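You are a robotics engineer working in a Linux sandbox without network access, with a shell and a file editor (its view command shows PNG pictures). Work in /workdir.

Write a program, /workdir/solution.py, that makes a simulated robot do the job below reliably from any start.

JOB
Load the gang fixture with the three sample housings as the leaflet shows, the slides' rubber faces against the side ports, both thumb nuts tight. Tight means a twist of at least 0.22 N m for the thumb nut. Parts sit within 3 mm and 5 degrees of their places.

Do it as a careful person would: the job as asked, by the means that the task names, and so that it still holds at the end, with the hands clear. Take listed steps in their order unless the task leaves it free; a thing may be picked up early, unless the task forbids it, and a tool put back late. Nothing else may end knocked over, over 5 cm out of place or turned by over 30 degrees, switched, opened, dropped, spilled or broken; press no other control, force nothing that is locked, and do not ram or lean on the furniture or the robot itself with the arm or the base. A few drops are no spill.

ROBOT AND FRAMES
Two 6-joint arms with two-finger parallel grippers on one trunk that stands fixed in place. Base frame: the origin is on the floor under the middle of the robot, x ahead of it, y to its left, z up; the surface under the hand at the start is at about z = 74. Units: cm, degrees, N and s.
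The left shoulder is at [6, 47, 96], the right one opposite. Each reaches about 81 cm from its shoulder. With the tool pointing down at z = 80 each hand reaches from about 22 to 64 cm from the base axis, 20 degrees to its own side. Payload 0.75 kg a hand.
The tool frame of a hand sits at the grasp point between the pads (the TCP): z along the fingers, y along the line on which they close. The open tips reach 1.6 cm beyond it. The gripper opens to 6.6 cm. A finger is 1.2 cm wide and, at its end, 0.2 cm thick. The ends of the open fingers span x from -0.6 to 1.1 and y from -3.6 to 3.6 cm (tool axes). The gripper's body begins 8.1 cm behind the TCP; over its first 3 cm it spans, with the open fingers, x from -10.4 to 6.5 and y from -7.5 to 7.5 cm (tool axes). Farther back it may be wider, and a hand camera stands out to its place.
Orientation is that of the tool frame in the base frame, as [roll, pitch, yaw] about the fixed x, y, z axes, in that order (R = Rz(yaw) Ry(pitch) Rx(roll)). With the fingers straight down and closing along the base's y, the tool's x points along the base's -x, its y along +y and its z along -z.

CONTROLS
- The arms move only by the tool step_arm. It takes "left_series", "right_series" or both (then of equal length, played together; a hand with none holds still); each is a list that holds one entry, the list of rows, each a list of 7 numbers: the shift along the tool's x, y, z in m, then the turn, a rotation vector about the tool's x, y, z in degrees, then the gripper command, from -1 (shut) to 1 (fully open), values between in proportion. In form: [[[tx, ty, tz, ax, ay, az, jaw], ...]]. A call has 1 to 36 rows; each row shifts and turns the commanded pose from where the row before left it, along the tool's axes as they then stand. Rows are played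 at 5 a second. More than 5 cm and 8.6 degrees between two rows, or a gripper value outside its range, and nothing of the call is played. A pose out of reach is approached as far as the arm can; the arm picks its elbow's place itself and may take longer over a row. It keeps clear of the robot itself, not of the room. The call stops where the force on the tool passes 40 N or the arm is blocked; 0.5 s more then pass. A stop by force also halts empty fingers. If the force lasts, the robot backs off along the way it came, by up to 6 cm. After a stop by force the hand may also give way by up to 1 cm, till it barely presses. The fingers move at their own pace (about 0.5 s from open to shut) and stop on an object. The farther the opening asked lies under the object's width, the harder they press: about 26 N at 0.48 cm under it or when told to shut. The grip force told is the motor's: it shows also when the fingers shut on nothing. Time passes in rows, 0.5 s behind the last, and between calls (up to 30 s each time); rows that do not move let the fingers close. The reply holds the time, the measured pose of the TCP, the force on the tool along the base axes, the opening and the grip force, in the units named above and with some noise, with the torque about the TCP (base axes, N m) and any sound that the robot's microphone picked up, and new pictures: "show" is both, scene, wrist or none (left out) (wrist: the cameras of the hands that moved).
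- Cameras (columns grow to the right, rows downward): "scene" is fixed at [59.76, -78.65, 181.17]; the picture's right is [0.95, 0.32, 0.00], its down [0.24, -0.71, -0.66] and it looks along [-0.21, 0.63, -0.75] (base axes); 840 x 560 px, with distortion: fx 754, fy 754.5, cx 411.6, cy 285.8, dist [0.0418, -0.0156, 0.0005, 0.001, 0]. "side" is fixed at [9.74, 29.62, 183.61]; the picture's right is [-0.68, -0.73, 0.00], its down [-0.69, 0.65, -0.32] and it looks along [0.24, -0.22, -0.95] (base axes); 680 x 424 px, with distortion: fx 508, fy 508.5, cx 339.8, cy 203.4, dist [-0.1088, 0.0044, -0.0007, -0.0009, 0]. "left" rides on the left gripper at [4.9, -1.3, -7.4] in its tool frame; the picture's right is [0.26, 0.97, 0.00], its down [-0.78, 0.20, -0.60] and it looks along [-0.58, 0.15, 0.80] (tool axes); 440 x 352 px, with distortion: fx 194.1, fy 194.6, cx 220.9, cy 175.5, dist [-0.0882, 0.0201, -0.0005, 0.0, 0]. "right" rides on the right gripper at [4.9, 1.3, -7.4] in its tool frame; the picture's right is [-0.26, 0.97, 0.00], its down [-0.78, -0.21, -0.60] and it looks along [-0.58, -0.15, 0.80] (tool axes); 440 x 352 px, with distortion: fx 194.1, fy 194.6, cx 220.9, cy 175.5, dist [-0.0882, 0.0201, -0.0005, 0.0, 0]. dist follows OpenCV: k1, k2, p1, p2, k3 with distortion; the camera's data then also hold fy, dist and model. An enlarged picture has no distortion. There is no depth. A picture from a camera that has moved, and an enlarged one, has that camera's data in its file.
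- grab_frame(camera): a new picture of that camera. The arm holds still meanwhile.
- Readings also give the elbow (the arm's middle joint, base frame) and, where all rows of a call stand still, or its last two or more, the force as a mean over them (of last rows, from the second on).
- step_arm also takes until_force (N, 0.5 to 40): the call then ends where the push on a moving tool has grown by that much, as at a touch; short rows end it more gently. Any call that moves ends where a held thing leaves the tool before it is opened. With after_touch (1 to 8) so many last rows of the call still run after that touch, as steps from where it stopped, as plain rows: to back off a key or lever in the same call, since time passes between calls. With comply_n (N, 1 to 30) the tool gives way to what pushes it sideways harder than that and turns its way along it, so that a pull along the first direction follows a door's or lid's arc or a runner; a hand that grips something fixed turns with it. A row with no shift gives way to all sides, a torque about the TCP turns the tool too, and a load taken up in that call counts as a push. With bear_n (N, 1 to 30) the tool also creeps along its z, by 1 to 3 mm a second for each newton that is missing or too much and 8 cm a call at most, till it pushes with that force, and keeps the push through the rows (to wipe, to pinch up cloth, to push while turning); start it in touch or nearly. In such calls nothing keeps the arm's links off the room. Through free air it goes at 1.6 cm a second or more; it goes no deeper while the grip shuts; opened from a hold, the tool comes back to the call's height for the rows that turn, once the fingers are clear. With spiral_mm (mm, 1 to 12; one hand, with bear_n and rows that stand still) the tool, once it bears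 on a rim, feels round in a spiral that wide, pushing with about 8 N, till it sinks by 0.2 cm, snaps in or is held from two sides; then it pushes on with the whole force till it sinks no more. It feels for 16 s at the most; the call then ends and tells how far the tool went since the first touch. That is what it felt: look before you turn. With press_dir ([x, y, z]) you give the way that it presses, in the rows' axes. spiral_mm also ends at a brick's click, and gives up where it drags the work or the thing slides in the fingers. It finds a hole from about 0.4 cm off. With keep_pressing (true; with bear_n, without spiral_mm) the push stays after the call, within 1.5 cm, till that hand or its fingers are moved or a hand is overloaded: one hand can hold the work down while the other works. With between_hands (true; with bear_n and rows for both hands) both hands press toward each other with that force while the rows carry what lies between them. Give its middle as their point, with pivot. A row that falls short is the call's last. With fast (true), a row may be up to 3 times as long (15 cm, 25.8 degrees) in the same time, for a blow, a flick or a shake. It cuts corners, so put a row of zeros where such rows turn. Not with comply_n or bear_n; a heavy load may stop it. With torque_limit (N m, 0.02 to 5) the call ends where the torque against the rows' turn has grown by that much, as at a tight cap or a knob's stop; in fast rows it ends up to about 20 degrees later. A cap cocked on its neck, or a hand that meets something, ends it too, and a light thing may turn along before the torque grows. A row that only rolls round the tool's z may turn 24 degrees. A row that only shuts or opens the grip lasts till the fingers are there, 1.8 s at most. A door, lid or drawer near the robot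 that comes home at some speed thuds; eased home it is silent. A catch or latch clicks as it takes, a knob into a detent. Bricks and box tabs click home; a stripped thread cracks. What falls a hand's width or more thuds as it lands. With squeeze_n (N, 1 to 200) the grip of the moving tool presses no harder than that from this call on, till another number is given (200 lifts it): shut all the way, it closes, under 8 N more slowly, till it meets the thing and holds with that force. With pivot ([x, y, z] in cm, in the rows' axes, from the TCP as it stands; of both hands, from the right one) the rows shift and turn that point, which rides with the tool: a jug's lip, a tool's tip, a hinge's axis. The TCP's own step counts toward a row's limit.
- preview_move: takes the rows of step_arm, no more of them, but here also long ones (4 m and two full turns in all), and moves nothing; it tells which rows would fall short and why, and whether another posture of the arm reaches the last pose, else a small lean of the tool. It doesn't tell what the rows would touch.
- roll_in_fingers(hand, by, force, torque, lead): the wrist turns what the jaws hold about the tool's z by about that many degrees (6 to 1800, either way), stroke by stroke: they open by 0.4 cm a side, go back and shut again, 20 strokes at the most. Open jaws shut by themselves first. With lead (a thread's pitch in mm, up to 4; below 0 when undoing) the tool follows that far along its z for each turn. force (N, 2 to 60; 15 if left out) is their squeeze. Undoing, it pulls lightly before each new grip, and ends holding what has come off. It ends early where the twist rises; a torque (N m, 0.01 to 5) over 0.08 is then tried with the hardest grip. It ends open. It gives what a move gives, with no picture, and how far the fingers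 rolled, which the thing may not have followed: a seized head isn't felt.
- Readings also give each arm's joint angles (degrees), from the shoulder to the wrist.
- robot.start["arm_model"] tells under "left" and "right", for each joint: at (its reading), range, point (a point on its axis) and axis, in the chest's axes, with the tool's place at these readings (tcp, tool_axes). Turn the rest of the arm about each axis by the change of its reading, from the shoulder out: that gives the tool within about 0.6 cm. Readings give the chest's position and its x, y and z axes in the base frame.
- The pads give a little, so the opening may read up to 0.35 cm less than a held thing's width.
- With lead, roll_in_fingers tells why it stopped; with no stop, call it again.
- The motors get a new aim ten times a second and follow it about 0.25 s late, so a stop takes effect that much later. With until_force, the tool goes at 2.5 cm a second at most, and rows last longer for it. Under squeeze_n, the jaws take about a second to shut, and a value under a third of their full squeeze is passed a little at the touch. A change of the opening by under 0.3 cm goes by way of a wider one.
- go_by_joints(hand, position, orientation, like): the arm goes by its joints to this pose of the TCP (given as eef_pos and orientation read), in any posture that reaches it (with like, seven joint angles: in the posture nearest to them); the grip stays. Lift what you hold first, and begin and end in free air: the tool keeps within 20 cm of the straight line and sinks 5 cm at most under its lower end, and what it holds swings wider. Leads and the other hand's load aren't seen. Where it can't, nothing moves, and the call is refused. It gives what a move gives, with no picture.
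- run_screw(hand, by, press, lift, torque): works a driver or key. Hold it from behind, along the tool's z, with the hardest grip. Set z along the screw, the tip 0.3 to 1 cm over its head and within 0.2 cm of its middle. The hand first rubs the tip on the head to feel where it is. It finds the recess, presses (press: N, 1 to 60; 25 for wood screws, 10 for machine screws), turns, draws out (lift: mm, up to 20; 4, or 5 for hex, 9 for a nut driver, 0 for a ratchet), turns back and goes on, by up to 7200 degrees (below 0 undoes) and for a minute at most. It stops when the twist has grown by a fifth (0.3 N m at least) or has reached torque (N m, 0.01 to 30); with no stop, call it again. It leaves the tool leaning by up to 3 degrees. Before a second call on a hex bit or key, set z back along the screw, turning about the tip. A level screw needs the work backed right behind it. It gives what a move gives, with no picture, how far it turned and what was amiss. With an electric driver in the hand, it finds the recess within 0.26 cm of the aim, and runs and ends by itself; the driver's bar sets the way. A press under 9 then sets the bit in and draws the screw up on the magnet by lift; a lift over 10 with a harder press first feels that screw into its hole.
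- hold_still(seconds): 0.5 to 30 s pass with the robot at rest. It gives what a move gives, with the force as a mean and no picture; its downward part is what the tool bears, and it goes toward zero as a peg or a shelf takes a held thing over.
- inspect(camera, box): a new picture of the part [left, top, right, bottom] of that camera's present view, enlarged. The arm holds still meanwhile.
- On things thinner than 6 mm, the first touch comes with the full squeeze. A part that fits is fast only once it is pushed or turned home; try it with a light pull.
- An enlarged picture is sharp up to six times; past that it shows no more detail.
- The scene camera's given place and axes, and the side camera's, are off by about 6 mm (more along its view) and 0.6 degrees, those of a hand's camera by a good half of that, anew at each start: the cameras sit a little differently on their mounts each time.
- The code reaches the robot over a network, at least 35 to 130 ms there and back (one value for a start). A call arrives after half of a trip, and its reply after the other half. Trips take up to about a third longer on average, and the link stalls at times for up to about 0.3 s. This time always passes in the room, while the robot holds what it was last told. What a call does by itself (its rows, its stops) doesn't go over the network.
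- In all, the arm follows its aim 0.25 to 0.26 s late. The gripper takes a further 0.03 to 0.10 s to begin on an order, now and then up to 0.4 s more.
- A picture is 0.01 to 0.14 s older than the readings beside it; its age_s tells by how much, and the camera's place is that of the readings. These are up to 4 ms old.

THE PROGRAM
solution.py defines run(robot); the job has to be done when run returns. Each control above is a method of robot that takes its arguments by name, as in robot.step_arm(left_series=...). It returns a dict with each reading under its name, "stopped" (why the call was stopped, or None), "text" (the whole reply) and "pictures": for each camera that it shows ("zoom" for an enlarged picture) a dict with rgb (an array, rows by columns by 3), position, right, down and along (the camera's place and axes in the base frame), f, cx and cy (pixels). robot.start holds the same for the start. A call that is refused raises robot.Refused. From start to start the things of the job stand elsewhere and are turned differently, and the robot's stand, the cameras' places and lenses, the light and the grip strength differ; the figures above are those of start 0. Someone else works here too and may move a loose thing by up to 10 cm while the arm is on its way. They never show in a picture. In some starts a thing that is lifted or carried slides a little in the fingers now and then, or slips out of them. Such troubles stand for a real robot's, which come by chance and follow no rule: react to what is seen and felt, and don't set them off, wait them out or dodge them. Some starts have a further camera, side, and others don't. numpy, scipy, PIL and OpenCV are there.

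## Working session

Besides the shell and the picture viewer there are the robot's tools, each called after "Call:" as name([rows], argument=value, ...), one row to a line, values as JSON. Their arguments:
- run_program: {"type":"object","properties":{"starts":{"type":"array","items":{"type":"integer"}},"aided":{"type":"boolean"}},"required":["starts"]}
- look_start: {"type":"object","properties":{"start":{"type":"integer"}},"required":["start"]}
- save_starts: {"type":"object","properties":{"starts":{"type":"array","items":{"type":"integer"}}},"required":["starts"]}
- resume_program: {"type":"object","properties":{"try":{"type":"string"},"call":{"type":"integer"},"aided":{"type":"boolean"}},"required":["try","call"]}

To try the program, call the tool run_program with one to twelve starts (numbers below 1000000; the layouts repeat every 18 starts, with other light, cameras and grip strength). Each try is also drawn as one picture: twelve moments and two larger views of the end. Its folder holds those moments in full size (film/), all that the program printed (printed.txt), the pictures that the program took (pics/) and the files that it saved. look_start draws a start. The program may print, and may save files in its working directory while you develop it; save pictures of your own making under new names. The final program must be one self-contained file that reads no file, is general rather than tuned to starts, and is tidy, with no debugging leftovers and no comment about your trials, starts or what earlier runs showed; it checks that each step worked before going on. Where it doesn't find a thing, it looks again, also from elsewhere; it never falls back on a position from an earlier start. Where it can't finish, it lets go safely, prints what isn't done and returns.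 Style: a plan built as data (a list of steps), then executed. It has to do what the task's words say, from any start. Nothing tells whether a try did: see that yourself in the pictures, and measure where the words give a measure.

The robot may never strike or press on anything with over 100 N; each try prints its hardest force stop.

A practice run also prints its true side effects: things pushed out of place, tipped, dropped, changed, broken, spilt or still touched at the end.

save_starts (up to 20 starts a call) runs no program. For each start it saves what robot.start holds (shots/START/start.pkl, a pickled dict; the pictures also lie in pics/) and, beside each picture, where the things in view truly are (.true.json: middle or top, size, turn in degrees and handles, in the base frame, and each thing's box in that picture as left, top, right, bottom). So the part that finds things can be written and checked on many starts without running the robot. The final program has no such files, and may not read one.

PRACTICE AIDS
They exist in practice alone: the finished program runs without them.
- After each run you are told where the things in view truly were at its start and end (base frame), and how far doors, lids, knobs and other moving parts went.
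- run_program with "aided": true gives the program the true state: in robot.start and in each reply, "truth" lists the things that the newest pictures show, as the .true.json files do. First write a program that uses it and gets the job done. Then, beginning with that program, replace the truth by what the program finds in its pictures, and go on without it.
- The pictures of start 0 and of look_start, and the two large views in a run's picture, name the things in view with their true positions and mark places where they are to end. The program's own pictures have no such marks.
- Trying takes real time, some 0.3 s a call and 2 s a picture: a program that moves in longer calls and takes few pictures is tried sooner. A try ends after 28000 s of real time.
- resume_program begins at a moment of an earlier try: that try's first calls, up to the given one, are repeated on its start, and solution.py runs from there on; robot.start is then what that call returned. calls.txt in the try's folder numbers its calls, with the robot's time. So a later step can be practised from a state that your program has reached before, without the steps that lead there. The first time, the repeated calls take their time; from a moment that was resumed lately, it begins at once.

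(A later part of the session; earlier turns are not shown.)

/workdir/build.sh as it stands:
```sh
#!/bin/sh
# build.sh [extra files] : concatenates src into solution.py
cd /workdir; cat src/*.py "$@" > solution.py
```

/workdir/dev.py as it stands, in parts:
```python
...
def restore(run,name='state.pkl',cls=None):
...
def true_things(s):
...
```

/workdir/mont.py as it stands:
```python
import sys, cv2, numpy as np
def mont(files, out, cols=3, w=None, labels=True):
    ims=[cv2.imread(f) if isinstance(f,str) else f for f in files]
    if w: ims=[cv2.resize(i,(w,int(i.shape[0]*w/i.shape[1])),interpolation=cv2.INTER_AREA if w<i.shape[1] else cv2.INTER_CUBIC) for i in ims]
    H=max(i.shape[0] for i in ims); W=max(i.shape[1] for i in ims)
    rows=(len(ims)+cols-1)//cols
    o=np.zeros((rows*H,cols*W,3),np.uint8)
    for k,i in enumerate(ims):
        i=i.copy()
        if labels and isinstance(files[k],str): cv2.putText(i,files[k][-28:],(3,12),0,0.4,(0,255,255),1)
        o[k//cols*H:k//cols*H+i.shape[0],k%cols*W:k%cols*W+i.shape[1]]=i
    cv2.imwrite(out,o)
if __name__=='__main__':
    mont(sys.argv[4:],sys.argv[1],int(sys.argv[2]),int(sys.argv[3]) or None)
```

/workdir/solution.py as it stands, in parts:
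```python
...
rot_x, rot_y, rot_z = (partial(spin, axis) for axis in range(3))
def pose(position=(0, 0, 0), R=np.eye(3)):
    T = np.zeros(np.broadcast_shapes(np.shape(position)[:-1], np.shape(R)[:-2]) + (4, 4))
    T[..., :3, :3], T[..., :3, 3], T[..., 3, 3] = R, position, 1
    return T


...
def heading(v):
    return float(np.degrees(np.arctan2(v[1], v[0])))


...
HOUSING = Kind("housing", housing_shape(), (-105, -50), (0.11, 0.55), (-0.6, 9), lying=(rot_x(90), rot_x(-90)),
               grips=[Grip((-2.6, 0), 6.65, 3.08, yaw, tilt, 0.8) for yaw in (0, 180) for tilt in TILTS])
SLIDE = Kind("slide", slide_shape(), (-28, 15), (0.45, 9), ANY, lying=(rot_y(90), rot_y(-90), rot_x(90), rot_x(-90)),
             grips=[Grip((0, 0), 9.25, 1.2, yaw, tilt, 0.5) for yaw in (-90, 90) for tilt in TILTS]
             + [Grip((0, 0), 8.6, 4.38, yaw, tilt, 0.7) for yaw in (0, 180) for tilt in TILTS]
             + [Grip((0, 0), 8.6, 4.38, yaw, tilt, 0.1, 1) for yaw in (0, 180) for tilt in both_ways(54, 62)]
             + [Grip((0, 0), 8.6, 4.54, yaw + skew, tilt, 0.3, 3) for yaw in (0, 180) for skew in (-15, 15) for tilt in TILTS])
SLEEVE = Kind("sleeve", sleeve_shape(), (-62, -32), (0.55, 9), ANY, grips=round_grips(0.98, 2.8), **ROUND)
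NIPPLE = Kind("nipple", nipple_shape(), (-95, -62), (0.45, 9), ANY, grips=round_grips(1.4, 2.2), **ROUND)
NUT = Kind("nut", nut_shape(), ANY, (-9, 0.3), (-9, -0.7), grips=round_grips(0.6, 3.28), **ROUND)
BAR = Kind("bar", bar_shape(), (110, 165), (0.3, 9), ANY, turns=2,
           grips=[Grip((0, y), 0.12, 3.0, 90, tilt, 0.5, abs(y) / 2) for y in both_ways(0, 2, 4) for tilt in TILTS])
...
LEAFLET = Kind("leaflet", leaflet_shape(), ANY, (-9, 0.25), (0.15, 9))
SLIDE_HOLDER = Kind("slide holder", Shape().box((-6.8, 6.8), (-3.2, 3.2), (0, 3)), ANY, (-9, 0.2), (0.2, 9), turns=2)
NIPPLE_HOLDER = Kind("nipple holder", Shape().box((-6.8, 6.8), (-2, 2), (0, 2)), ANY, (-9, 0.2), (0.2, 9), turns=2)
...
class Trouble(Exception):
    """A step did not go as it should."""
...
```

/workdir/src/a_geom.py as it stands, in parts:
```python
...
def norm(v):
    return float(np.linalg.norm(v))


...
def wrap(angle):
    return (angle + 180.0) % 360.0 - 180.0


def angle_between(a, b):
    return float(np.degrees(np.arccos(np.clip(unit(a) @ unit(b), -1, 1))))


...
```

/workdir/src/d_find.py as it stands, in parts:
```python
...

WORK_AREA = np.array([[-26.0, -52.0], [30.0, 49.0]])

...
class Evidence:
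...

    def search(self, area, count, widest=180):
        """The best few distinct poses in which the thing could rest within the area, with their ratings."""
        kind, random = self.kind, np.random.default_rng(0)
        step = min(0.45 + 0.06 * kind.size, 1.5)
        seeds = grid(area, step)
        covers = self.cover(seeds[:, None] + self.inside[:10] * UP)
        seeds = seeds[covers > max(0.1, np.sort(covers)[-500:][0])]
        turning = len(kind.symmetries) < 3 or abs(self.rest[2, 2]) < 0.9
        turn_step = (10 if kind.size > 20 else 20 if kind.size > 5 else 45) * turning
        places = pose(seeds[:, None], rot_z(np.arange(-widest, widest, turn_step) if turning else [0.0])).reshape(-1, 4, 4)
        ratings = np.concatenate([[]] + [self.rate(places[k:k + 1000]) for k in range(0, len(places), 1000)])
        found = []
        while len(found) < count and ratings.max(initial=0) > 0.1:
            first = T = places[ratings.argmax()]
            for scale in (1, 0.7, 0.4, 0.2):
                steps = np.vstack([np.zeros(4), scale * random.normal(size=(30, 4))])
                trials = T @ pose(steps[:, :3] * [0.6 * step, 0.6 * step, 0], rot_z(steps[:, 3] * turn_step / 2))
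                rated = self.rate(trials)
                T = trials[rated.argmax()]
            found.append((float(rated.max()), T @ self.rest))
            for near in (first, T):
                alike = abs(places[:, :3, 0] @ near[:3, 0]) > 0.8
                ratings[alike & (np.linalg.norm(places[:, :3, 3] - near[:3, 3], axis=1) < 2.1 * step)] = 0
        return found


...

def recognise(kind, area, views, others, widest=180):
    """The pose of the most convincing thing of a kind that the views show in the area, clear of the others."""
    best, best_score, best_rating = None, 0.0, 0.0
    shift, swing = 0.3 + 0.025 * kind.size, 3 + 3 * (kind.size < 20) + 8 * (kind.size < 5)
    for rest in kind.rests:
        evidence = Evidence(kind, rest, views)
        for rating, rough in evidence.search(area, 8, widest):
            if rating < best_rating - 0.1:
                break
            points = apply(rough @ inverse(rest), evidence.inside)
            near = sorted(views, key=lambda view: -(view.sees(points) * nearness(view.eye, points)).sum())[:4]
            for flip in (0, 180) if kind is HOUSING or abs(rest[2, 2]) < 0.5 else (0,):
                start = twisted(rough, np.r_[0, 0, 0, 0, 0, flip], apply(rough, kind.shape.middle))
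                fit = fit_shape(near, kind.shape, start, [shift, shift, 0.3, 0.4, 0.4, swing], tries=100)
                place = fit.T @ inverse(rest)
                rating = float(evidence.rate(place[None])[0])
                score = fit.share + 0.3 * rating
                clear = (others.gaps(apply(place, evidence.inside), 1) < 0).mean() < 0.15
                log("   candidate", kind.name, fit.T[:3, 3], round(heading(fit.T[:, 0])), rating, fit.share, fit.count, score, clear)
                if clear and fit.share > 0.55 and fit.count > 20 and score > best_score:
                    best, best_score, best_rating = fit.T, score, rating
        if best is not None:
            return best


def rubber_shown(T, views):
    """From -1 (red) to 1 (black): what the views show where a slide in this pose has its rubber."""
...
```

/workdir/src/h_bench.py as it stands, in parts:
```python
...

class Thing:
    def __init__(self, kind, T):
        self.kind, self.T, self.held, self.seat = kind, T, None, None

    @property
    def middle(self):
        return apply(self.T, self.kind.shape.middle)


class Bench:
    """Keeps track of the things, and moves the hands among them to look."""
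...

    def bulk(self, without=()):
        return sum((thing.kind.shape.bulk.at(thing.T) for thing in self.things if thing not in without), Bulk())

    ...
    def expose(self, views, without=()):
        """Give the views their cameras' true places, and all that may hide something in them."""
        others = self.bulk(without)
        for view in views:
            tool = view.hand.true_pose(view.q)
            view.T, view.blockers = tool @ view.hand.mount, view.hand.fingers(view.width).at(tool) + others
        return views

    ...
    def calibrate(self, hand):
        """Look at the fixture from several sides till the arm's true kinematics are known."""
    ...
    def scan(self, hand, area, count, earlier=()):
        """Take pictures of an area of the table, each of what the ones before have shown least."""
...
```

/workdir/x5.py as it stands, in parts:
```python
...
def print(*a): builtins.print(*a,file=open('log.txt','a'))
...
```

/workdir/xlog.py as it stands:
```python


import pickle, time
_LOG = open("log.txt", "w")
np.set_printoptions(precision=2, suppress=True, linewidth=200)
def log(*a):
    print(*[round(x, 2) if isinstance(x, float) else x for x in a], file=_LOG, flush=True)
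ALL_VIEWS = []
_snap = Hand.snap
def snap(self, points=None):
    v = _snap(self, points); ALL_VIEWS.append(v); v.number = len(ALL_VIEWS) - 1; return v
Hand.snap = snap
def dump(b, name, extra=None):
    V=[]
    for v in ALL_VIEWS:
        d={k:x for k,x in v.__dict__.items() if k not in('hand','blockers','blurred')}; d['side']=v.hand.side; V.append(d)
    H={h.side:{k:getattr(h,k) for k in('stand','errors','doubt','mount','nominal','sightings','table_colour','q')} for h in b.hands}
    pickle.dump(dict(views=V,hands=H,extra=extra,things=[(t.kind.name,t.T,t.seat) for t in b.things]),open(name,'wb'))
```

```bash
cd /workdir && python3 - <<'E'
p='src/d_find.py'; s=open(p).read()
s=s.replace("""                    best, best_score, best_rating = fit.T, score, rating
""","""                    level = pose(place[:3, 3] * [1, 1, place[2, 3] > 0.35], rot_z(heading(place[:, 0])))
                    best, best_score, best_rating = level @ rest, score, rating
""")
s=s.replace("def recognise(kind, area, views, others, widest=180):","def recognise(kind, area, views, others):")
s=s.replace("evidence.search(area, 8, widest)","evidence.search(area, 8 if kind.size < 40 else 14)")
s=s.replace("def search(self, area, count, widest=180):","def search(self, area, count):")
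s=s.replace("        step = min(0.45 + 0.06 * kind.size, 1.5)\n","        step, widest = min(0.45 + 0.06 * kind.size, 1.5), (20 if kind is LEAFLET else 180)\n")
s=s.replace("WORK_AREA = np.array([[-26.0, -52.0], [30.0, 49.0]])","WORK_AREA = np.array([[-25.0, -52.0], [32.0, 49.0]])")
open(p,'w').write(s)
p='src/h_bench.py'; s=open(p).read()
s=s.replace("""class Thing:""","""INVENTORY = {HOUSING: 3, SLIDE: 3, BAR: 1, LEAFLET: 1, SLEEVE: 3, NIPPLE: 3, NUT: 2, NIPPLE_HOLDER: 1}


class Thing:""")
s=s.replace("""    def bulk(self, without=()):""","""    def all(self, kind):
        return [thing for thing in self.things if thing.kind is kind]

    def bulk(self, without=()):""")
s=s.rstrip('\n')+'''

    def survey(self):
        """Look over the table, again and from elsewhere if need be, till all things on it are known."""
        for _ in range(3):
            for hand in self.hands:
                half = np.array([[-24.0, -10], [24, 50]]) * [1, -hand.sign]
                self.views += self.scan(hand, np.sort(half, axis=0), 5, self.views)
            for kind, count in INVENTORY.items():
                area = [[10, -20], [32, 20]] if kind is LEAFLET else WORK_AREA
                while len(self.all(kind)) < count:
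                    T = recognise(kind, area, self.expose(self.views), self.bulk())
                    if T is None:
                        break
                    self.things.append(Thing(kind, T))
            missing = [kind for kind, count in INVENTORY.items() if len(self.all(kind)) < count]
            if not missing:
                break
        if any(kind.grips for kind in missing):
            raise Trouble("not all found: " + ", ".join(kind.name for kind in missing))
        for slide in self.all(SLIDE):
            self.find_rubber(slide, self.views)
        raised = [slide.T for slide in self.all(SLIDE) if slide.T[2, 3] > 0]
        if raised:
            self.things.append(Thing(SLIDE_HOLDER, pose(np.mean(raised, 0)[:3, 3] * [1, 1, 0], raised[0][:3, :3])))
        self.surveyed = True

    def find_rubber(self, slide, views):
        self.expose(views, [slide])
        slide.T = max((slide.T, slide.T @ pose(R=rot_z(180))), key=lambda T: rubber_shown(T, views))
'''
s=s.replace("""        raised = [slide.T for slide in self.all(SLIDE) if slide.T[2, 3] > 0]
        if raised:
            self.things.append(Thing(SLIDE_HOLDER, pose(np.mean(raised, 0)[:3, 3] * [1, 1, 0], raised[0][:3, :3])))
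""","""        slides = np.array([slide.T for slide in self.all(SLIDE)])
        self.things.append(Thing(SLIDE_HOLDER, pose(slides[:, :3, 3].mean(0) * [1, 1, 0], slides[0, :3, :3])))
""")
open(p,'w').write(s)
E
cat > x9.py <<'E'
def run(robot):
    b=Bench(robot)
    try:
        for hand in b.hands:
            t=time.process_time()
            b.calibrate(hand)
            log(hand.errors, time.process_time()-t, hand.reply['t'])
        b.survey()
        log('survey', time.process_time()-t, hand.reply['t'])
    finally:
        dump(b,'state.pkl')
E
./build.sh xlog.py x9.py; python3 -c "import ast;ast.parse(open('solution.py').read())"
```

```text
(no output)
```

Call:
run_program(starts=[0,2,3,5,7,8,10,11,12,14,15,16], aided=true)

```text
start 0: the program ran to its end; ended at 148 s after 57 calls; force stops 0; side effects: none; picture: runs/017_start0/film.png
truly, at the start (base frame, cm): sample housing middle [49.6, 31.9, 79.2], turned 170.0 degrees; blanking slide middle [35.0, -14.3, 79.9], turned -89.0 degrees; sealing sleeve middle [27.8, -2.7, 74.9], turned -15.0 degrees; test nipple middle [34.6, -29.0, 75.8], turned -110.0 degrees; sample housing middle [48.3, 44.1, 79.2], turned -173.0 degrees; blanking slide middle [39.8, -14.2, 79.9], turned -89.0 degrees; sealing sleeve middle [28.8, -10.3, 74.9], turned -6.0 degrees; test nipple middle [64.6, -12.3, 75.8], turned 161.0 degrees; sample housing middle [45.9, 54.2, 79.2], turned 1.0 degrees; blanking slide middle [44.6, -14.2, 79.9], turned -89.0 degrees; sealing sleeve middle [52.1, -15.1, 74.9], turned 171.0 degrees; test nipple middle [35.5, -21.6, 75.8], turned 15.0 degrees; clamp bar middle [33.5, 10.1, 74.6], turned -92.0 degrees; thumb nut middle [33.9, 34.8, 74.9], turned -1.0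 degrees; thumb nut middle [33.9, 45.8, 74.9], turned 168.0 degrees; slide holder middle [39.9, -14.2, 75.5], turned -89.0 degrees
truly, at the end (base frame, cm): sample housing middle [49.6, 31.9, 79.2], turned 170.0 degrees; blanking slide middle [35.0, -14.3, 79.9], turned -89.0 degrees; sealing sleeve middle [27.8, -2.7, 74.9], turned -15.0 degrees; test nipple middle [34.6, -29.0, 75.8], turned -110.0 degrees; sample housing middle [48.3, 44.1, 79.2], turned -173.0 degrees; blanking slide middle [39.8, -14.2, 79.9], turned -89.0 degrees; sealing sleeve middle [28.8, -10.3, 74.9], turned -6.0 degrees; test nipple middle [64.6, -12.3, 75.8], turned 161.0 degrees; sample housing middle [45.9, 54.2, 79.2], turned 1.0 degrees; blanking slide middle [44.6, -14.2, 79.9], turned -89.0 degrees; sealing sleeve middle [52.1, -15.1, 74.9], turned 171.0 degrees; test nipple middle [35.5, -21.6, 75.8], turned 15.0 degrees; clamp bar middle [33.5, 10.1, 74.6], turned -92.0 degrees; thumb nut middle [33.9, 34.8, 74.9], turned -1.0 degrees; thumb nut middle [33.9, 45.8, 74.9], turned 168.0 degrees; slide holder middle [39.9, -14.2, 75.5], turned -89.0 degrees
truly, parts that move: brown mailer left wall top turns from 90 (shut) to 0 (open) degrees: 0 at the start, 0 to 0 on the way, 0 at the end; brown mailer left inner wall turns from 90 (shut) to 0 (open) degrees: 0 at the start, 0 to 0 on the way, 0 at the end

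start 2: the program ran to its end; ended at 125 s after 56 calls; force stops 0; side effects: none; picture: runs/017_start2/film.png
truly, at the start (base frame, cm): sample housing middle [56.6, 33.7, 79.2], turned 176.0 degrees; blanking slide middle [39.1, -15.3, 79.9], turned -89.0 degrees; sealing sleeve middle [63.8, -14.6, 74.9], turned 129.0 degrees; test nipple middle [67.4, -25.5, 75.8], turned -118.0 degrees; sample housing middle [55.8, 41.4, 79.2], turned 177.0 degrees; blanking slide middle [43.9, -15.2, 79.9], turned -89.0 degrees; sealing sleeve middle [27.1, -14.6, 74.9], turned 22.0 degrees; test nipple middle [64.6, -3.2, 75.8], turned 43.0 degrees; sample housing middle [42.3, 54.6, 79.2], turned 174.0 degrees; blanking slide middle [48.7, -15.1, 79.9], turned -89.0 degrees; sealing sleeve middle [32.6, -22.6, 74.9], turned 138.0 degrees; test nipple middle [38.2, -30.9, 75.8], turned -173.0 degrees; clamp bar middle [33.0, 0.9, 74.6], turned -91.0 degrees; thumb nut middle [34.3, 31.1, 74.9], turned -37.0 degrees; thumb nut middle [33.6, 39.3, 74.9], turned 30.0 degrees; slide holder middle [44.0, -15.2, 75.5], turned -89.0 degrees
truly, at the end (base frame, cm): sample housing middle [56.6, 33.7, 79.2], turned 176.0 degrees; blanking slide middle [39.1, -15.3, 79.9], turned -89.0 degrees; sealing sleeve middle [63.8, -14.6, 74.9], turned 129.0 degrees; test nipple middle [67.4, -25.5, 75.8], turned -118.0 degrees; sample housing middle [55.8, 41.4, 79.2], turned 177.0 degrees; blanking slide middle [43.9, -15.2, 79.9], turned -89.0 degrees; sealing sleeve middle [27.1, -14.6, 74.9], turned 22.0 degrees; test nipple middle [64.6, -3.2, 75.8], turned 43.0 degrees; sample housing middle [42.3, 54.6, 79.2], turned 174.0 degrees; blanking slide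 middle [48.7, -15.1, 79.9], turned -89.0 degrees; sealing sleeve middle [32.6, -22.6, 74.9], turned 138.0 degrees; test nipple middle [38.2, -30.9, 75.8], turned -173.0 degrees; clamp bar middle [33.0, 0.9, 74.6], turned -91.0 degrees; thumb nut middle [34.3, 31.1, 74.9], turned -37.0 degrees; thumb nut middle [33.6, 39.3, 74.9], turned 30.0 degrees; slide holder middle [44.0, -15.2, 75.5], turned -89.0 degrees
truly, parts that move: brown mailer left wall top turns from 90 (shut) to 0 (open) degrees: 0 at the start, 0 to 0 on the way, 0 at the end

start 3: the program ran to its end; ended at 136 s after 56 calls; force stops 0; side effects: none; picture: runs/017_start3/film.png
truly, at the start (base frame, cm): sample housing middle [61.3, 22.7, 79.2], turned 154.0 degrees; blanking slide middle [43.0, -24.3, 79.9], turned -81.0 degrees; sealing sleeve middle [36.0, -8.1, 74.9], turned 8.0 degrees; test nipple middle [65.1, -22.9, 75.8], turned -76.0 degrees; sample housing middle [55.5, 35.1, 79.2], turned 180.0 degrees; blanking slide middle [47.7, -23.6, 79.9], turned -81.0 degrees; sealing sleeve middle [37.2, 6.1, 74.9], turned 137.0 degrees; test nipple middle [52.0, -42.9, 75.8], turned 164.0 degrees; sample housing middle [63.5, 44.2, 79.2], turned -175.0 degrees; blanking slide middle [52.5, -22.9, 79.9], turned -81.0 degrees; sealing sleeve middle [36.3, -29.2, 74.9], turned 163.0 degrees; test nipple middle [67.4, -38.0, 75.8], turned 66.0 degrees; clamp bar middle [43.0, 1.0, 74.6], turned -90.0 degrees; thumb nut middle [37.9, 23.2, 74.9], turned 5.0 degrees; thumb nut middle [42.6, 41.1, 74.9], turned -105.0 degrees; brown mailer left front ear middle [39.2, -72.1, 74.1], turned to -0.0 degrees (shut 90.0, open 0.0)
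truly, at the end (base frame, cm): sample housing middle [61.3, 22.7, 79.2], turned 154.0 degrees; blanking slide middle [43.0, -24.3, 79.9], turned -81.0 degrees; sealing sleeve middle [36.0, -8.1, 74.9], turned 8.0 degrees; test nipple middle [65.1, -22.9, 75.8], turned -76.0 degrees; sample housing middle [55.5, 35.1, 79.2], turned 180.0 degrees; blanking slide middle [47.7, -23.6, 79.9], turned -81.0 degrees; sealing sleeve middle [37.2, 6.1, 74.9], turned 137.0 degrees; test nipple middle [52.0, -42.9, 75.8], turned 164.0 degrees; sample housing middle [63.5, 44.2, 79.2], turned -175.0 degrees; blanking slide middle [52.5, -22.9, 79.9], turned -81.0 degrees; sealing sleeve middle [36.3, -29.2, 74.9], turned 163.0 degrees; test nipple middle [67.4, -38.0, 75.8], turned 66.0 degrees; clamp bar middle [43.0, 1.0, 74.6], turned -90.0 degrees; thumb nut middle [37.9, 23.2, 74.9], turned 5.0 degrees; thumb nut middle [42.6, 41.1, 74.9], turned -105.0 degrees; nipple holder middle [59.0, -32.0, 75.0], turned -90.0 degrees
truly, parts that move: brown mailer left front ear turns from 90 (shut) to 0 (open) degrees: -0 at the start, -0 to -0 on the way, -0 at the end; brown mailer left inner wall turns from 90 (shut) to 0 (open) degrees: 0 at the start, 0 to 0 on the way, 0 at the end

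start 5: the program ran to its end; ended at 144 s after 56 calls; force stops 0; side effects: none; picture: runs/017_start5/film.png
truly, at the start (base frame, cm): sample housing middle [54.5, 30.7, 79.2], turned 174.0 degrees; blanking slide middle [51.1, -18.6, 79.9], turned -85.0 degrees; sealing sleeve middle [54.1, -38.7, 74.9], turned 85.0 degrees; test nipple middle [43.6, -29.1, 75.8], turned 99.0 degrees; sample housing middle [58.2, 39.6, 79.2], turned 173.0 degrees; blanking slide middle [55.9, -18.2, 79.9], turned -85.0 degrees; sealing sleeve middle [40.2, -20.5, 74.9], turned -146.0 degrees; test nipple middle [34.8, -16.6, 75.8], turned -20.0 degrees; sample housing middle [47.8, 50.1, 79.2], turned -162.0 degrees; blanking slide middle [60.7, -17.8, 79.9], turned -85.0 degrees; sealing sleeve middle [34.1, -34.9, 74.9], turned -89.0 degrees; test nipple middle [63.9, -1.9, 75.8], turned -106.0 degrees; clamp bar middle [33.3, 7.3, 74.6], turned -82.0 degrees; thumb nut middle [37.5, 28.2, 74.9], turned -5.0 degrees; thumb nut middle [36.0, 38.2, 74.9], turned 147.0 degrees; nipple holder middle [54.0, -27.0, 75.0], turned -90.0 degrees
truly, at the end (base frame, cm): sample housing middle [54.5, 30.7, 79.2], turned 174.0 degrees; blanking slide middle [51.1, -18.6, 79.9], turned -85.0 degrees; sealing sleeve middle [54.1, -38.7, 74.9], turned 85.0 degrees; test nipple middle [43.6, -29.1, 75.8], turned 99.0 degrees; sample housing middle [58.2, 39.6, 79.2], turned 173.0 degrees; blanking slide middle [55.9, -18.2, 79.9], turned -85.0 degrees; sealing sleeve middle [40.2, -20.5, 74.9], turned -146.0 degrees; test nipple middle [34.8, -16.6, 75.8], turned -20.0 degrees; sample housing middle [47.8, 50.1, 79.2], turned -162.0 degrees; blanking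 slide middle [60.7, -17.8, 79.9], turned -85.0 degrees; sealing sleeve middle [34.1, -34.9, 74.9], turned -89.0 degrees; test nipple middle [63.9, -1.9, 75.8], turned -106.0 degrees; clamp bar middle [33.3, 7.3, 74.6], turned -82.0 degrees; thumb nut middle [37.5, 28.2, 74.9], turned -5.0 degrees; thumb nut middle [36.0, 38.2, 74.9], turned 147.0 degrees; slide holder middle [56.0, -18.2, 75.5], turned -85.0 degrees
truly, parts that move: brown mailer left inner wall turns from 90 (shut) to 0 (open) degrees: 0 at the start, 0 to 0 on the way, 0 at the end

start 7: the program ran to its end; ended at 140 s after 57 calls; force stops 0; side effects: none; picture: runs/017_start7/film.png
truly, at the start (base frame, cm): sample housing middle [71.2, 22.2, 79.2], turned 169.0 degrees; blanking slide middle [51.9, -22.0, 79.9], turned -92.0 degrees; sealing sleeve middle [38.9, -41.0, 74.9], turned -138.0 degrees; test nipple middle [45.6, -22.4, 75.8], turned -75.0 degrees; sample housing middle [62.5, 31.0, 79.2], turned 175.0 degrees; blanking slide middle [56.7, -22.1, 79.9], turned -92.0 degrees; sealing sleeve middle [46.1, -17.8, 74.9], turned -7.0 degrees; test nipple middle [37.3, -30.4, 75.8], turned -106.0 degrees; sample housing middle [60.7, 41.8, 79.2], turned 160.0 degrees; blanking slide middle [61.5, -22.2, 79.9], turned -92.0 degrees; sealing sleeve middle [45.5, -35.3, 74.9], turned 156.0 degrees; test nipple middle [37.8, -16.8, 75.8], turned -74.0 degrees; clamp bar middle [41.3, 4.8, 74.6], turned 97.0 degrees; thumb nut middle [40.8, 26.8, 74.9], turned -54.0 degrees; thumb nut middle [40.5, 41.9, 74.9], turned 175.0 degrees; slide holder middle [56.7, -22.1, 75.5], turned -92.0 degrees
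truly, at the end (base frame, cm): sample housing middle [71.2, 22.2, 79.2], turned 169.0 degrees; blanking slide middle [51.9, -22.0, 79.9], turned -92.0 degrees; sealing sleeve middle [38.9, -41.0, 74.9], turned -138.0 degrees; test nipple middle [45.6, -22.4, 75.8], turned -75.0 degrees; sample housing middle [62.5, 31.0, 79.2], turned 175.0 degrees; blanking slide middle [56.7, -22.1, 79.9], turned -92.0 degrees; sealing sleeve middle [46.1, -17.8, 74.9], turned -7.0 degrees; test nipple middle [37.3, -30.4, 75.8], turned -106.0 degrees; sample housing middle [60.7, 41.8, 79.2], turned 160.0 degrees; blanking slide middle [61.5, -22.2, 79.9], turned -92.0 degrees; sealing sleeve middle [45.5, -35.3, 74.9], turned 156.0 degrees; test nipple middle [37.8, -16.8, 75.8], turned -74.0 degrees; clamp bar middle [41.3, 4.8, 74.6], turned 97.0 degrees; thumb nut middle [40.8, 26.8, 74.9], turned -54.0 degrees; thumb nut middle [40.5, 41.9, 74.9], turned 175.0 degrees; bush pack middle [55.5, -51.0, 75.0], turned -84.0 degrees
truly, parts that move: brown mailer left inner wall turns from 90 (shut) to 0 (open) degrees: 0 at the start, 0 to 0 on the way, 0 at the end

start 8: the program ran to its end; ended at 133 s after 56 calls; force stops 0; side effects: none; picture: runs/017_start8/film.png
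truly, at the start (base frame, cm): sample housing middle [45.1, 34.8, 79.2], turned -174.0 degrees; blanking slide middle [46.1, -12.5, 79.9], turned -99.0 degrees; sealing sleeve middle [36.2, -26.0, 74.9], turned 167.0 degrees; test nipple middle [48.9, -28.7, 75.8], turned -24.0 degrees; sample housing middle [46.3, 45.9, 79.2], turned 180.0 degrees; blanking slide middle [50.8, -13.2, 79.9], turned -99.0 degrees; sealing sleeve middle [53.9, -33.3, 74.9], turned 82.0 degrees; test nipple middle [39.9, -11.7, 75.8], turned 101.0 degrees; sample housing middle [46.4, 55.6, 79.2], turned -173.0 degrees; blanking slide middle [55.6, -13.9, 79.9], turned -99.0 degrees; sealing sleeve middle [63.2, 5.6, 74.9], turned -109.0 degrees; test nipple middle [37.7, -21.1, 75.8], turned -77.0 degrees; clamp bar middle [29.9, -5.0, 74.6], turned 79.0 degrees; thumb nut middle [30.8, 27.5, 74.9], turned -43.0 degrees; thumb nut middle [32.5, 50.3, 74.9], turned 16.0 degrees; slide holder middle [50.9, -13.2, 75.5], turned -99.0 degrees
truly, at the end (base frame, cm): sample housing middle [45.1, 34.8, 79.2], turned -174.0 degrees; blanking slide middle [46.1, -12.5, 79.9], turned -99.0 degrees; sealing sleeve middle [36.2, -26.0, 74.9], turned 167.0 degrees; test nipple middle [48.9, -28.7, 75.8], turned -24.0 degrees; sample housing middle [46.3, 45.9, 79.2], turned 180.0 degrees; blanking slide middle [50.8, -13.2, 79.9], turned -99.0 degrees; sealing sleeve middle [53.9, -33.3, 74.9], turned 82.0 degrees; test nipple middle [39.9, -11.7, 75.8], turned 101.0 degrees; sample housing middle [46.4, 55.6, 79.2], turned -173.0 degrees; blanking slide middle [55.6, -13.9, 79.9], turned -99.0 degrees; sealing sleeve middle [63.2, 5.6, 74.9], turned -109.0 degrees; test nipple middle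 [37.7, -21.1, 75.8], turned -77.0 degrees; clamp bar middle [29.9, -5.0, 74.6], turned 79.0 degrees; thumb nut middle [30.8, 27.5, 74.9], turned -43.0 degrees; thumb nut middle [32.5, 50.3, 74.9], turned 16.0 degrees; nipple holder middle [49.0, -22.0, 75.0], turned -90.0 degrees
truly, parts that move: brown mailer left wall top turns from 90 (shut) to 0 (open) degrees: 0 at the start, 0 to 0 on the way, 0 at the end

start 10: the program ran to its end; ended at 140 s after 59 calls; force stops 0; side effects: none; picture: runs/017_start10/film.png
truly, at the start (base frame, cm): sample housing middle [49.6, 29.8, 79.2], turned -169.0 degrees; blanking slide middle [37.1, -17.6, 79.9], turned -100.0 degrees; sealing sleeve middle [40.3, -29.1, 74.9], turned 8.0 degrees; test nipple middle [30.8, -20.2, 75.8], turned 77.0 degrees; sample housing middle [56.6, 39.2, 79.2], turned 176.0 degrees; blanking slide middle [41.9, -18.4, 79.9], turned -100.0 degrees; sealing sleeve middle [30.2, 8.7, 74.9], turned -161.0 degrees; test nipple middle [58.4, -37.9, 75.8], turned 26.0 degrees; sample housing middle [55.4, 50.5, 79.2], turned -178.0 degrees; blanking slide middle [46.6, -19.2, 79.9], turned -100.0 degrees; sealing sleeve middle [31.0, -13.5, 74.9], turned -3.0 degrees; test nipple middle [66.4, -5.8, 75.8], turned -77.0 degrees; clamp bar middle [36.4, 7.6, 74.6], turned -93.0 degrees; thumb nut middle [34.0, 30.3, 74.9], turned 18.0 degrees; thumb nut middle [35.9, 41.1, 74.9], turned -8.0 degrees; slide holder middle [41.9, -18.4, 75.5], turned -100.0 degrees
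truly, at the end (base frame, cm): sample housing middle [49.6, 29.8, 79.2], turned -169.0 degrees; blanking slide middle [37.1, -17.6, 79.9], turned -100.0 degrees; sealing sleeve middle [40.3, -29.1, 74.9], turned 8.0 degrees; test nipple middle [30.8, -20.2, 75.8], turned 77.0 degrees; sample housing middle [56.6, 39.2, 79.2], turned 176.0 degrees; blanking slide middle [41.9, -18.4, 79.9], turned -100.0 degrees; sealing sleeve middle [30.2, 8.7, 74.9], turned -161.0 degrees; test nipple middle [58.4, -37.9, 75.8], turned 26.0 degrees; sample housing middle [55.4, 50.5, 79.2], turned -178.0 degrees; blanking slide middle [46.6, -19.2, 79.9], turned -100.0 degrees; sealing sleeve middle [31.0, -13.5, 74.9], turned -3.0 degrees; test nipple middle [66.4, -5.8, 75.8], turned -77.0 degrees; clamp bar middle [36.4, 7.6, 74.6], turned -93.0 degrees; thumb nut middle [34.0, 30.3, 74.9], turned 18.0 degrees; thumb nut middle [35.9, 41.1, 74.9], turned -8.0 degrees; bush pack middle [50.5, -46.0, 75.0], turned -84.0 degrees
truly, parts that move: brown mailer left inner wall turns from 90 (shut) to 0 (open) degrees: 0 at the start, 0 to 0 on the way, 0 at the end

start 11: the program ran to its end; ended at 140 s after 57 calls; force stops 0; side effects: none; picture: runs/017_start11/film.png
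truly, at the start (base frame, cm): sample housing middle [56.1, 24.1, 79.2], turned -157.0 degrees; blanking slide middle [54.3, -23.9, 79.9], turned -97.0 degrees; sealing sleeve middle [47.6, -42.1, 74.9], turned -86.0 degrees; test nipple middle [57.8, -43.1, 75.8], turned 166.0 degrees; sample housing middle [59.0, 34.3, 79.2], turned 177.0 degrees; blanking slide middle [59.0, -24.5, 79.9], turned -97.0 degrees; sealing sleeve middle [43.8, -27.3, 74.9], turned -106.0 degrees; test nipple middle [36.8, -22.4, 75.8], turned -64.0 degrees; sample housing middle [61.4, 46.4, 79.2], turned 180.0 degrees; blanking slide middle [63.8, -25.0, 79.9], turned -97.0 degrees; sealing sleeve middle [71.5, -18.1, 74.9], turned 127.0 degrees; test nipple middle [72.3, -23.0, 75.8], turned 105.0 degrees; clamp bar middle [39.1, 6.3, 74.6], turned -94.0 degrees; thumb nut middle [47.9, 36.4, 74.9], turned 175.0 degrees; thumb nut middle [39.7, 33.7, 74.9], turned -128.0 degrees
truly, at the end (base frame, cm): sample housing middle [56.1, 24.1, 79.2], turned -157.0 degrees; blanking slide middle [54.3, -23.9, 79.9], turned -97.0 degrees; sealing sleeve middle [47.6, -42.1, 74.9], turned -86.0 degrees; test nipple middle [57.8, -43.1, 75.8], turned 166.0 degrees; sample housing middle [59.0, 34.3, 79.2], turned 177.0 degrees; blanking slide middle [59.0, -24.5, 79.9], turned -97.0 degrees; sealing sleeve middle [43.8, -27.3, 74.9], turned -106.0 degrees; test nipple middle [36.8, -22.4, 75.8], turned -64.0 degrees; sample housing middle [61.4, 46.4, 79.2], turned 180.0 degrees; blanking slide middle [63.8, -25.0, 79.9], turned -97.0 degrees; sealing sleeve middle [71.5, -18.1, 74.9], turned 127.0 degrees; test nipple middle [72.3, -23.0, 75.8], turned 105.0 degrees; clamp bar middle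 [39.1, 6.3, 74.6], turned -94.0 degrees; thumb nut middle [47.9, 36.4, 74.9], turned 175.0 degrees; thumb nut middle [39.7, 33.7, 74.9], turned -128.0 degrees; slide holder middle [59.1, -24.5, 75.5], turned -97.0 degrees
truly, parts that move: brown mailer left inner wall turns from 90 (shut) to 0 (open) degrees: 0 at the start, 0 to 0 on the way, 0 at the end

start 12: the program ran to its end; ended at 134 s after 56 calls; force stops 0; side effects: none; picture: runs/017_start12/film.png
truly, at the start (base frame, cm): sample housing middle [50.0, 30.0, 79.2], turned -178.0 degrees; blanking slide middle [37.2, -19.8, 79.9], turned -83.0 degrees; sealing sleeve middle [54.2, -17.4, 74.9], turned 50.0 degrees; test nipple middle [28.6, -34.4, 75.8], turned 22.0 degrees; sample housing middle [51.5, 39.2, 79.2], turned 178.0 degrees; blanking slide middle [42.0, -19.3, 79.9], turned -83.0 degrees; sealing sleeve middle [62.8, -21.9, 74.9], turned -89.0 degrees; test nipple middle [27.6, -28.3, 75.8], turned -143.0 degrees; sample housing middle [46.7, 49.3, 79.2], turned -6.0 degrees; blanking slide middle [46.7, -18.7, 79.9], turned -83.0 degrees; sealing sleeve middle [30.2, -13.1, 74.9], turned -151.0 degrees; test nipple middle [33.9, -34.4, 75.8], turned 116.0 degrees; clamp bar middle [24.4, 14.6, 74.6], turned -73.0 degrees; thumb nut middle [37.2, 33.7, 74.9], turned 116.0 degrees; thumb nut middle [27.2, 37.0, 74.9], turned -108.0 degrees; slide holder middle [42.0, -19.2, 75.5], turned -83.0 degrees
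truly, at the end (base frame, cm): sample housing middle [50.0, 30.0, 79.2], turned -178.0 degrees; blanking slide middle [37.2, -19.8, 79.9], turned -83.0 degrees; sealing sleeve middle [54.2, -17.4, 74.9], turned 50.0 degrees; test nipple middle [28.6, -34.4, 75.8], turned 22.0 degrees; sample housing middle [51.5, 39.2, 79.2], turned 178.0 degrees; blanking slide middle [42.0, -19.3, 79.9], turned -83.0 degrees; sealing sleeve middle [62.8, -21.9, 74.9], turned -89.0 degrees; test nipple middle [27.6, -28.3, 75.8], turned -143.0 degrees; sample housing middle [46.7, 49.3, 79.2], turned -6.0 degrees; blanking slide middle [46.7, -18.7, 79.9], turned -83.0 degrees; sealing sleeve middle [30.2, -13.1, 74.9], turned -151.0 degrees; test nipple middle [33.9, -34.4, 75.8], turned 116.0 degrees; clamp bar middle [24.4, 14.6, 74.6], turned -73.0 degrees; thumb nut middle [37.2, 33.7, 74.9], turned 116.0 degrees; thumb nut middle [27.2, 37.0, 74.9], turned -108.0 degrees; slide holder middle [42.0, -19.2, 75.5], turned -83.0 degrees

start 14: the program ran to its end; ended at 132 s after 56 calls; force stops 0; side effects: none; picture: runs/017_start14/film.png
truly, at the start (base frame, cm): sample housing middle [55.5, 25.1, 79.2], turned -174.0 degrees; blanking slide middle [48.4, -24.8, 79.9], turned -85.0 degrees; sealing sleeve middle [59.4, -38.6, 74.9], turned 27.0 degrees; test nipple middle [40.2, -23.5, 75.8], turned -105.0 degrees; sample housing middle [62.7, 34.0, 79.2], turned 177.0 degrees; blanking slide middle [53.2, -24.3, 79.9], turned -85.0 degrees; sealing sleeve middle [35.1, -20.3, 74.9], turned -112.0 degrees; test nipple middle [63.6, -23.6, 75.8], turned 149.0 degrees; sample housing middle [57.3, 43.1, 79.2], turned 177.0 degrees; blanking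 slide middle [58.0, -23.9, 79.9], turned -85.0 degrees; sealing sleeve middle [37.1, -1.3, 74.9], turned 79.0 degrees; test nipple middle [46.4, -34.6, 75.8], turned -37.0 degrees; clamp bar middle [42.8, -1.2, 74.6], turned -90.0 degrees; thumb nut middle [36.6, 27.2, 74.9], turned 55.0 degrees; thumb nut middle [44.5, 39.0, 74.9], turned -1.0 degrees; slide holder middle [53.3, -24.3, 75.5], turned -85.0 degrees
truly, at the end (base frame, cm): sample housing middle [55.5, 25.1, 79.2], turned -174.0 degrees; blanking slide middle [48.4, -24.8, 79.9], turned -85.0 degrees; sealing sleeve middle [59.4, -38.6, 74.9], turned 27.0 degrees; test nipple middle [40.2, -23.5, 75.8], turned -105.0 degrees; sample housing middle [62.7, 34.0, 79.2], turned 177.0 degrees; blanking slide middle [53.2, -24.3, 79.9], turned -85.0 degrees; sealing sleeve middle [35.1, -20.3, 74.9], turned -112.0 degrees; test nipple middle [63.6, -23.6, 75.8], turned 149.0 degrees; sample housing middle [57.3, 43.1, 79.2], turned 177.0 degrees; blanking slide middle [58.0, -23.9, 79.9], turned -85.0 degrees; sealing sleeve middle [37.1, -1.3, 74.9], turned 79.0 degrees; test nipple middle [46.4, -34.6, 75.8], turned -37.0 degrees; clamp bar middle [42.8, -1.2, 74.6], turned -90.0 degrees; thumb nut middle [36.6, 27.2, 74.9], turned 55.0 degrees; thumb nut middle [44.5, 39.0, 74.9], turned -1.0 degrees; slide holder middle [53.3, -24.3, 75.5], turned -85.0 degrees
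truly, parts that move: brown mailer left inner wall turns from 90 (shut) to 0 (open) degrees: 0 at the start, 0 to 0 on the way, 0 at the end

start 15: the program ran to its end; ended at 130 s after 56 calls; force stops 0; side effects: none; picture: runs/017_start15/film.png
truly, at the start (base frame, cm): sample housing middle [48.1, 34.3, 79.2], turned 176.0 degrees; blanking slide middle [42.9, -13.2, 79.9], turned -86.0 degrees; sealing sleeve middle [64.8, -10.5, 74.9], turned -145.0 degrees; test nipple middle [36.7, -16.6, 75.8], turned -97.0 degrees; sample housing middle [49.6, 43.2, 79.2], turned -172.0 degrees; blanking slide middle [47.7, -12.8, 79.9], turned -86.0 degrees; sealing sleeve middle [43.4, -33.5, 74.9], turned -6.0 degrees; test nipple middle [31.4, 0.2, 75.8], turned -60.0 degrees; sample housing middle [38.5, 52.6, 79.2], turned 171.0 degrees; blanking slide middle [52.5, -12.5, 79.9], turned -86.0 degrees; sealing sleeve middle [29.0, -12.9, 74.9], turned 15.0 degrees; test nipple middle [60.1, -5.5, 75.8], turned 104.0 degrees; clamp bar middle [34.8, 21.6, 74.6], turned -87.0 degrees; thumb nut middle [27.9, 34.9, 74.9], turned 123.0 degrees; thumb nut middle [30.4, 43.4, 74.9], turned -113.0 degrees; slide holder middle [47.7, -12.8, 75.5], turned -86.0 degrees
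truly, at the end (base frame, cm): sample housing middle [48.1, 34.3, 79.2], turned 176.0 degrees; blanking slide middle [42.9, -13.2, 79.9], turned -86.0 degrees; sealing sleeve middle [64.8, -10.5, 74.9], turned -145.0 degrees; test nipple middle [36.7, -16.6, 75.8], turned -97.0 degrees; sample housing middle [49.6, 43.2, 79.2], turned -172.0 degrees; blanking slide middle [47.7, -12.8, 79.9], turned -86.0 degrees; sealing sleeve middle [43.4, -33.5, 74.9], turned -6.0 degrees; test nipple middle [31.4, 0.2, 75.8], turned -60.0 degrees; sample housing middle [38.5, 52.6, 79.2], turned 171.0 degrees; blanking slide middle [52.5, -12.5, 79.9], turned -86.0 degrees; sealing sleeve middle [29.0, -12.9, 74.9], turned 15.0 degrees; test nipple middle [60.1, -5.5, 75.8], turned 104.0 degrees; clamp bar middle [34.8, 21.6, 74.6], turned -87.0 degrees; thumb nut middle [27.9, 34.9, 74.9], turned 123.0 degrees; thumb nut middle [30.4, 43.4, 74.9], turned -113.0 degrees; bush pack middle [45.5, -41.0, 75.0], turned -84.0 degrees
truly, parts that move: brown mailer left wall top turns from 90 (shut) to 0 (open) degrees: 0 at the start, 0 to 0 on the way, 0 at the end

start 16: the program ran to its end; ended at 209 s after 79 calls; force stops 0; side effects: none; picture: runs/017_start16/film.png
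truly, at the start (base frame, cm): sample housing middle [49.3, 33.4, 79.2], turned -18.0 degrees; blanking slide middle [44.6, -14.0, 79.9], turned -84.0 degrees; sealing sleeve middle [49.7, -33.0, 74.9], turned 148.0 degrees; test nipple middle [33.1, -9.1, 75.8], turned 142.0 degrees; sample housing middle [51.2, 43.9, 79.2], turned 179.0 degrees; blanking slide middle [49.4, -13.5, 79.9], turned -84.0 degrees; sealing sleeve middle [69.8, -17.4, 74.9], turned -171.0 degrees; test nipple middle [32.3, -13.8, 75.8], turned -92.0 degrees; sample housing middle [68.4, 48.7, 79.2], turned 147.0 degrees; blanking slide middle [54.2, -13.0, 79.9], turned -84.0 degrees; sealing sleeve middle [37.3, -13.8, 74.9], turned -5.0 degrees; test nipple middle [38.2, -23.2, 75.8], turned 25.0 degrees; clamp bar middle [24.8, 11.7, 74.6], turned -91.0 degrees; thumb nut middle [32.4, 24.3, 74.9], turned 124.0 degrees; thumb nut middle [29.4, 37.4, 74.9], turned 128.0 degrees; slide holder middle [49.4, -13.5, 75.5], turned -84.0 degrees
truly, at the end (base frame, cm): sample housing middle [49.3, 33.4, 79.2], turned -18.0 degrees; blanking slide middle [44.6, -14.0, 79.9], turned -84.0 degrees; sealing sleeve middle [49.7, -33.0, 74.9], turned 148.0 degrees; test nipple middle [33.1, -9.1, 75.8], turned 142.0 degrees; sample housing middle [51.2, 43.9, 79.2], turned 179.0 degrees; blanking slide middle [49.4, -13.5, 79.9], turned -84.0 degrees; sealing sleeve middle [69.8, -17.4, 74.9], turned -171.0 degrees; test nipple middle [32.3, -13.8, 75.8], turned -92.0 degrees; sample housing middle [68.4, 48.7, 79.2], turned 147.0 degrees; blanking slide middle [54.2, -13.0, 79.9], turned -84.0 degrees; sealing sleeve middle [37.3, -13.8, 74.9], turned -5.0 degrees; test nipple middle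 [38.2, -23.2, 75.8], turned 25.0 degrees; clamp bar middle [24.8, 11.7, 74.6], turned -91.0 degrees; thumb nut middle [32.4, 24.3, 74.9], turned 124.0 degrees; thumb nut middle [29.4, 37.4, 74.9], turned 128.0 degrees; slide holder middle [49.4, -13.5, 75.5], turned -84.0 degrees
truly, parts that move: brown mailer left wall top turns from 90 (shut) to 0 (open) degrees: 0 at the start, 0 to 0 on the way, 0 at the end
```

```bash
cd /workdir
cat > t24.py <<'E'
from dev import *
for s in (0,2,3,5,7,8,10,11,12,14,15,16):
    b=restore(f'017_start{s}'); TT=true_things(s); line=[]; worst=0
    for th in b.things[1:]:
        k=th.kind
        if not k.grips: line.append(f'{k.name} {th.T[:2,3].round(1)} {heading(th.T[:,0]):.0f}'); continue
        x=min((x for x in TT if x.kind is k),key=lambda x:norm(x.middle-th.middle)); TT.remove(x)
        d=norm(x.middle-th.middle); a=wrap(heading(th.T[:3,0])-heading(x.T[:3,0])) if len(k.symmetries)<2 else angle_between(th.T[:3,2],x.T[:3,2])
        if d>.3 or abs(a)>3: line.append(f'!!{k.name} d{d:.2f} a{a:.0f}')
    print(s,len(b.views),len(TT),' | '.join(line), open(f'runs/017_start{s}/log.txt').read().split('\n')[-2])
E
python3 t24.py; grep -c calibration runs/017_*/log.txt | tr '\n' ' '; grep "calibration" runs/017_*/log.txt | awk '$(NF-1)<0.57'
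```

```text
0 24 0 leaflet [16.8  5.2] -2 | nipple holder [  2.  -33.1] 0 | slide holder [ -7.1 -25.2] 1 survey 54.79 147.8
2 24 0 leaflet [24.6 -0.2] -0 | nipple holder [  2.1 -33.1] -0 | slide holder [ -3.  -26.3] 2 survey 54.15 125.3
3 24 0 !!slide d0.70 a-1 | leaflet [16.2  6.2] 7 | nipple holder [  2. -33.] 0 | slide holder [ -9.3 -24.5] 9 survey 58.16 136.0
5 24 0 leaflet [20.2  1.8] -15 | !!sleeve d0.34 a0 | nipple holder [  1.8 -33.2] -0 | slide holder [  3.9 -24.4] 4 survey 53.66 143.5
7 24 0 leaflet [18.5 -9.9] 3 | nipple holder [  2. -33.] -0 | slide holder [ -0.2 -23. ] -2 survey 57.06 139.4
8 24 0 leaflet [22.1  8.3] -5 | nipple holder [  2.  -33.1] -0 | slide holder [  3.9 -24.3] -8 survey 50.71 132.6
10 24 0 !!housing d0.52 a-1 | leaflet [20.3  7.4] -3 | nipple holder [  1.9 -33.1] -0 | slide holder [-10.  -24.4] -10 survey 54.87 139.5
11 24 0 leaflet [24.4  0.8] -0 | nipple holder [  1.9 -33. ] 0 | slide holder [  2.1 -25.5] -7 survey 53.59 139.9
12 24 0 leaflet [21.  -2.5] 11 | nipple holder [  2. -33.] -0 | slide holder [  0.  -25.2] 6 survey 49.65 134.3
14 24 0 leaflet [21.1  4.8] -8 | nipple holder [  2. -33.] 0 | slide holder [ -3.7 -25.3] 6 survey 55.65 132.0
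15 24 0 !!slide d0.62 a0 | leaflet [20.1  4. ] -2 | nipple holder [  2. -33.] -0 | slide holder [  0.7 -23.8] 4 survey 51.26 129.5
16 34 0 !!slide d0.66 a1 | leaflet [18.  11.4] 7 | nipple holder [  2. -33.] -0 | slide holder [  2.5 -24.6] 6 survey 85.74 208.5
runs/017_start0/log.txt:14 runs/017_start10/log.txt:14 runs/017_start11/log.txt:14 runs/017_start12/log.txt:14 runs/017_start14/log.txt:14 runs/017_start15/log.txt:14 runs/017_start16/log.txt:14 runs/017_start2/log.txt:14 runs/017_start3/log.txt:14 runs/017_start5/log.txt:14 runs/017_start7/log.txt:14 runs/017_start8/log.txt:14 
```

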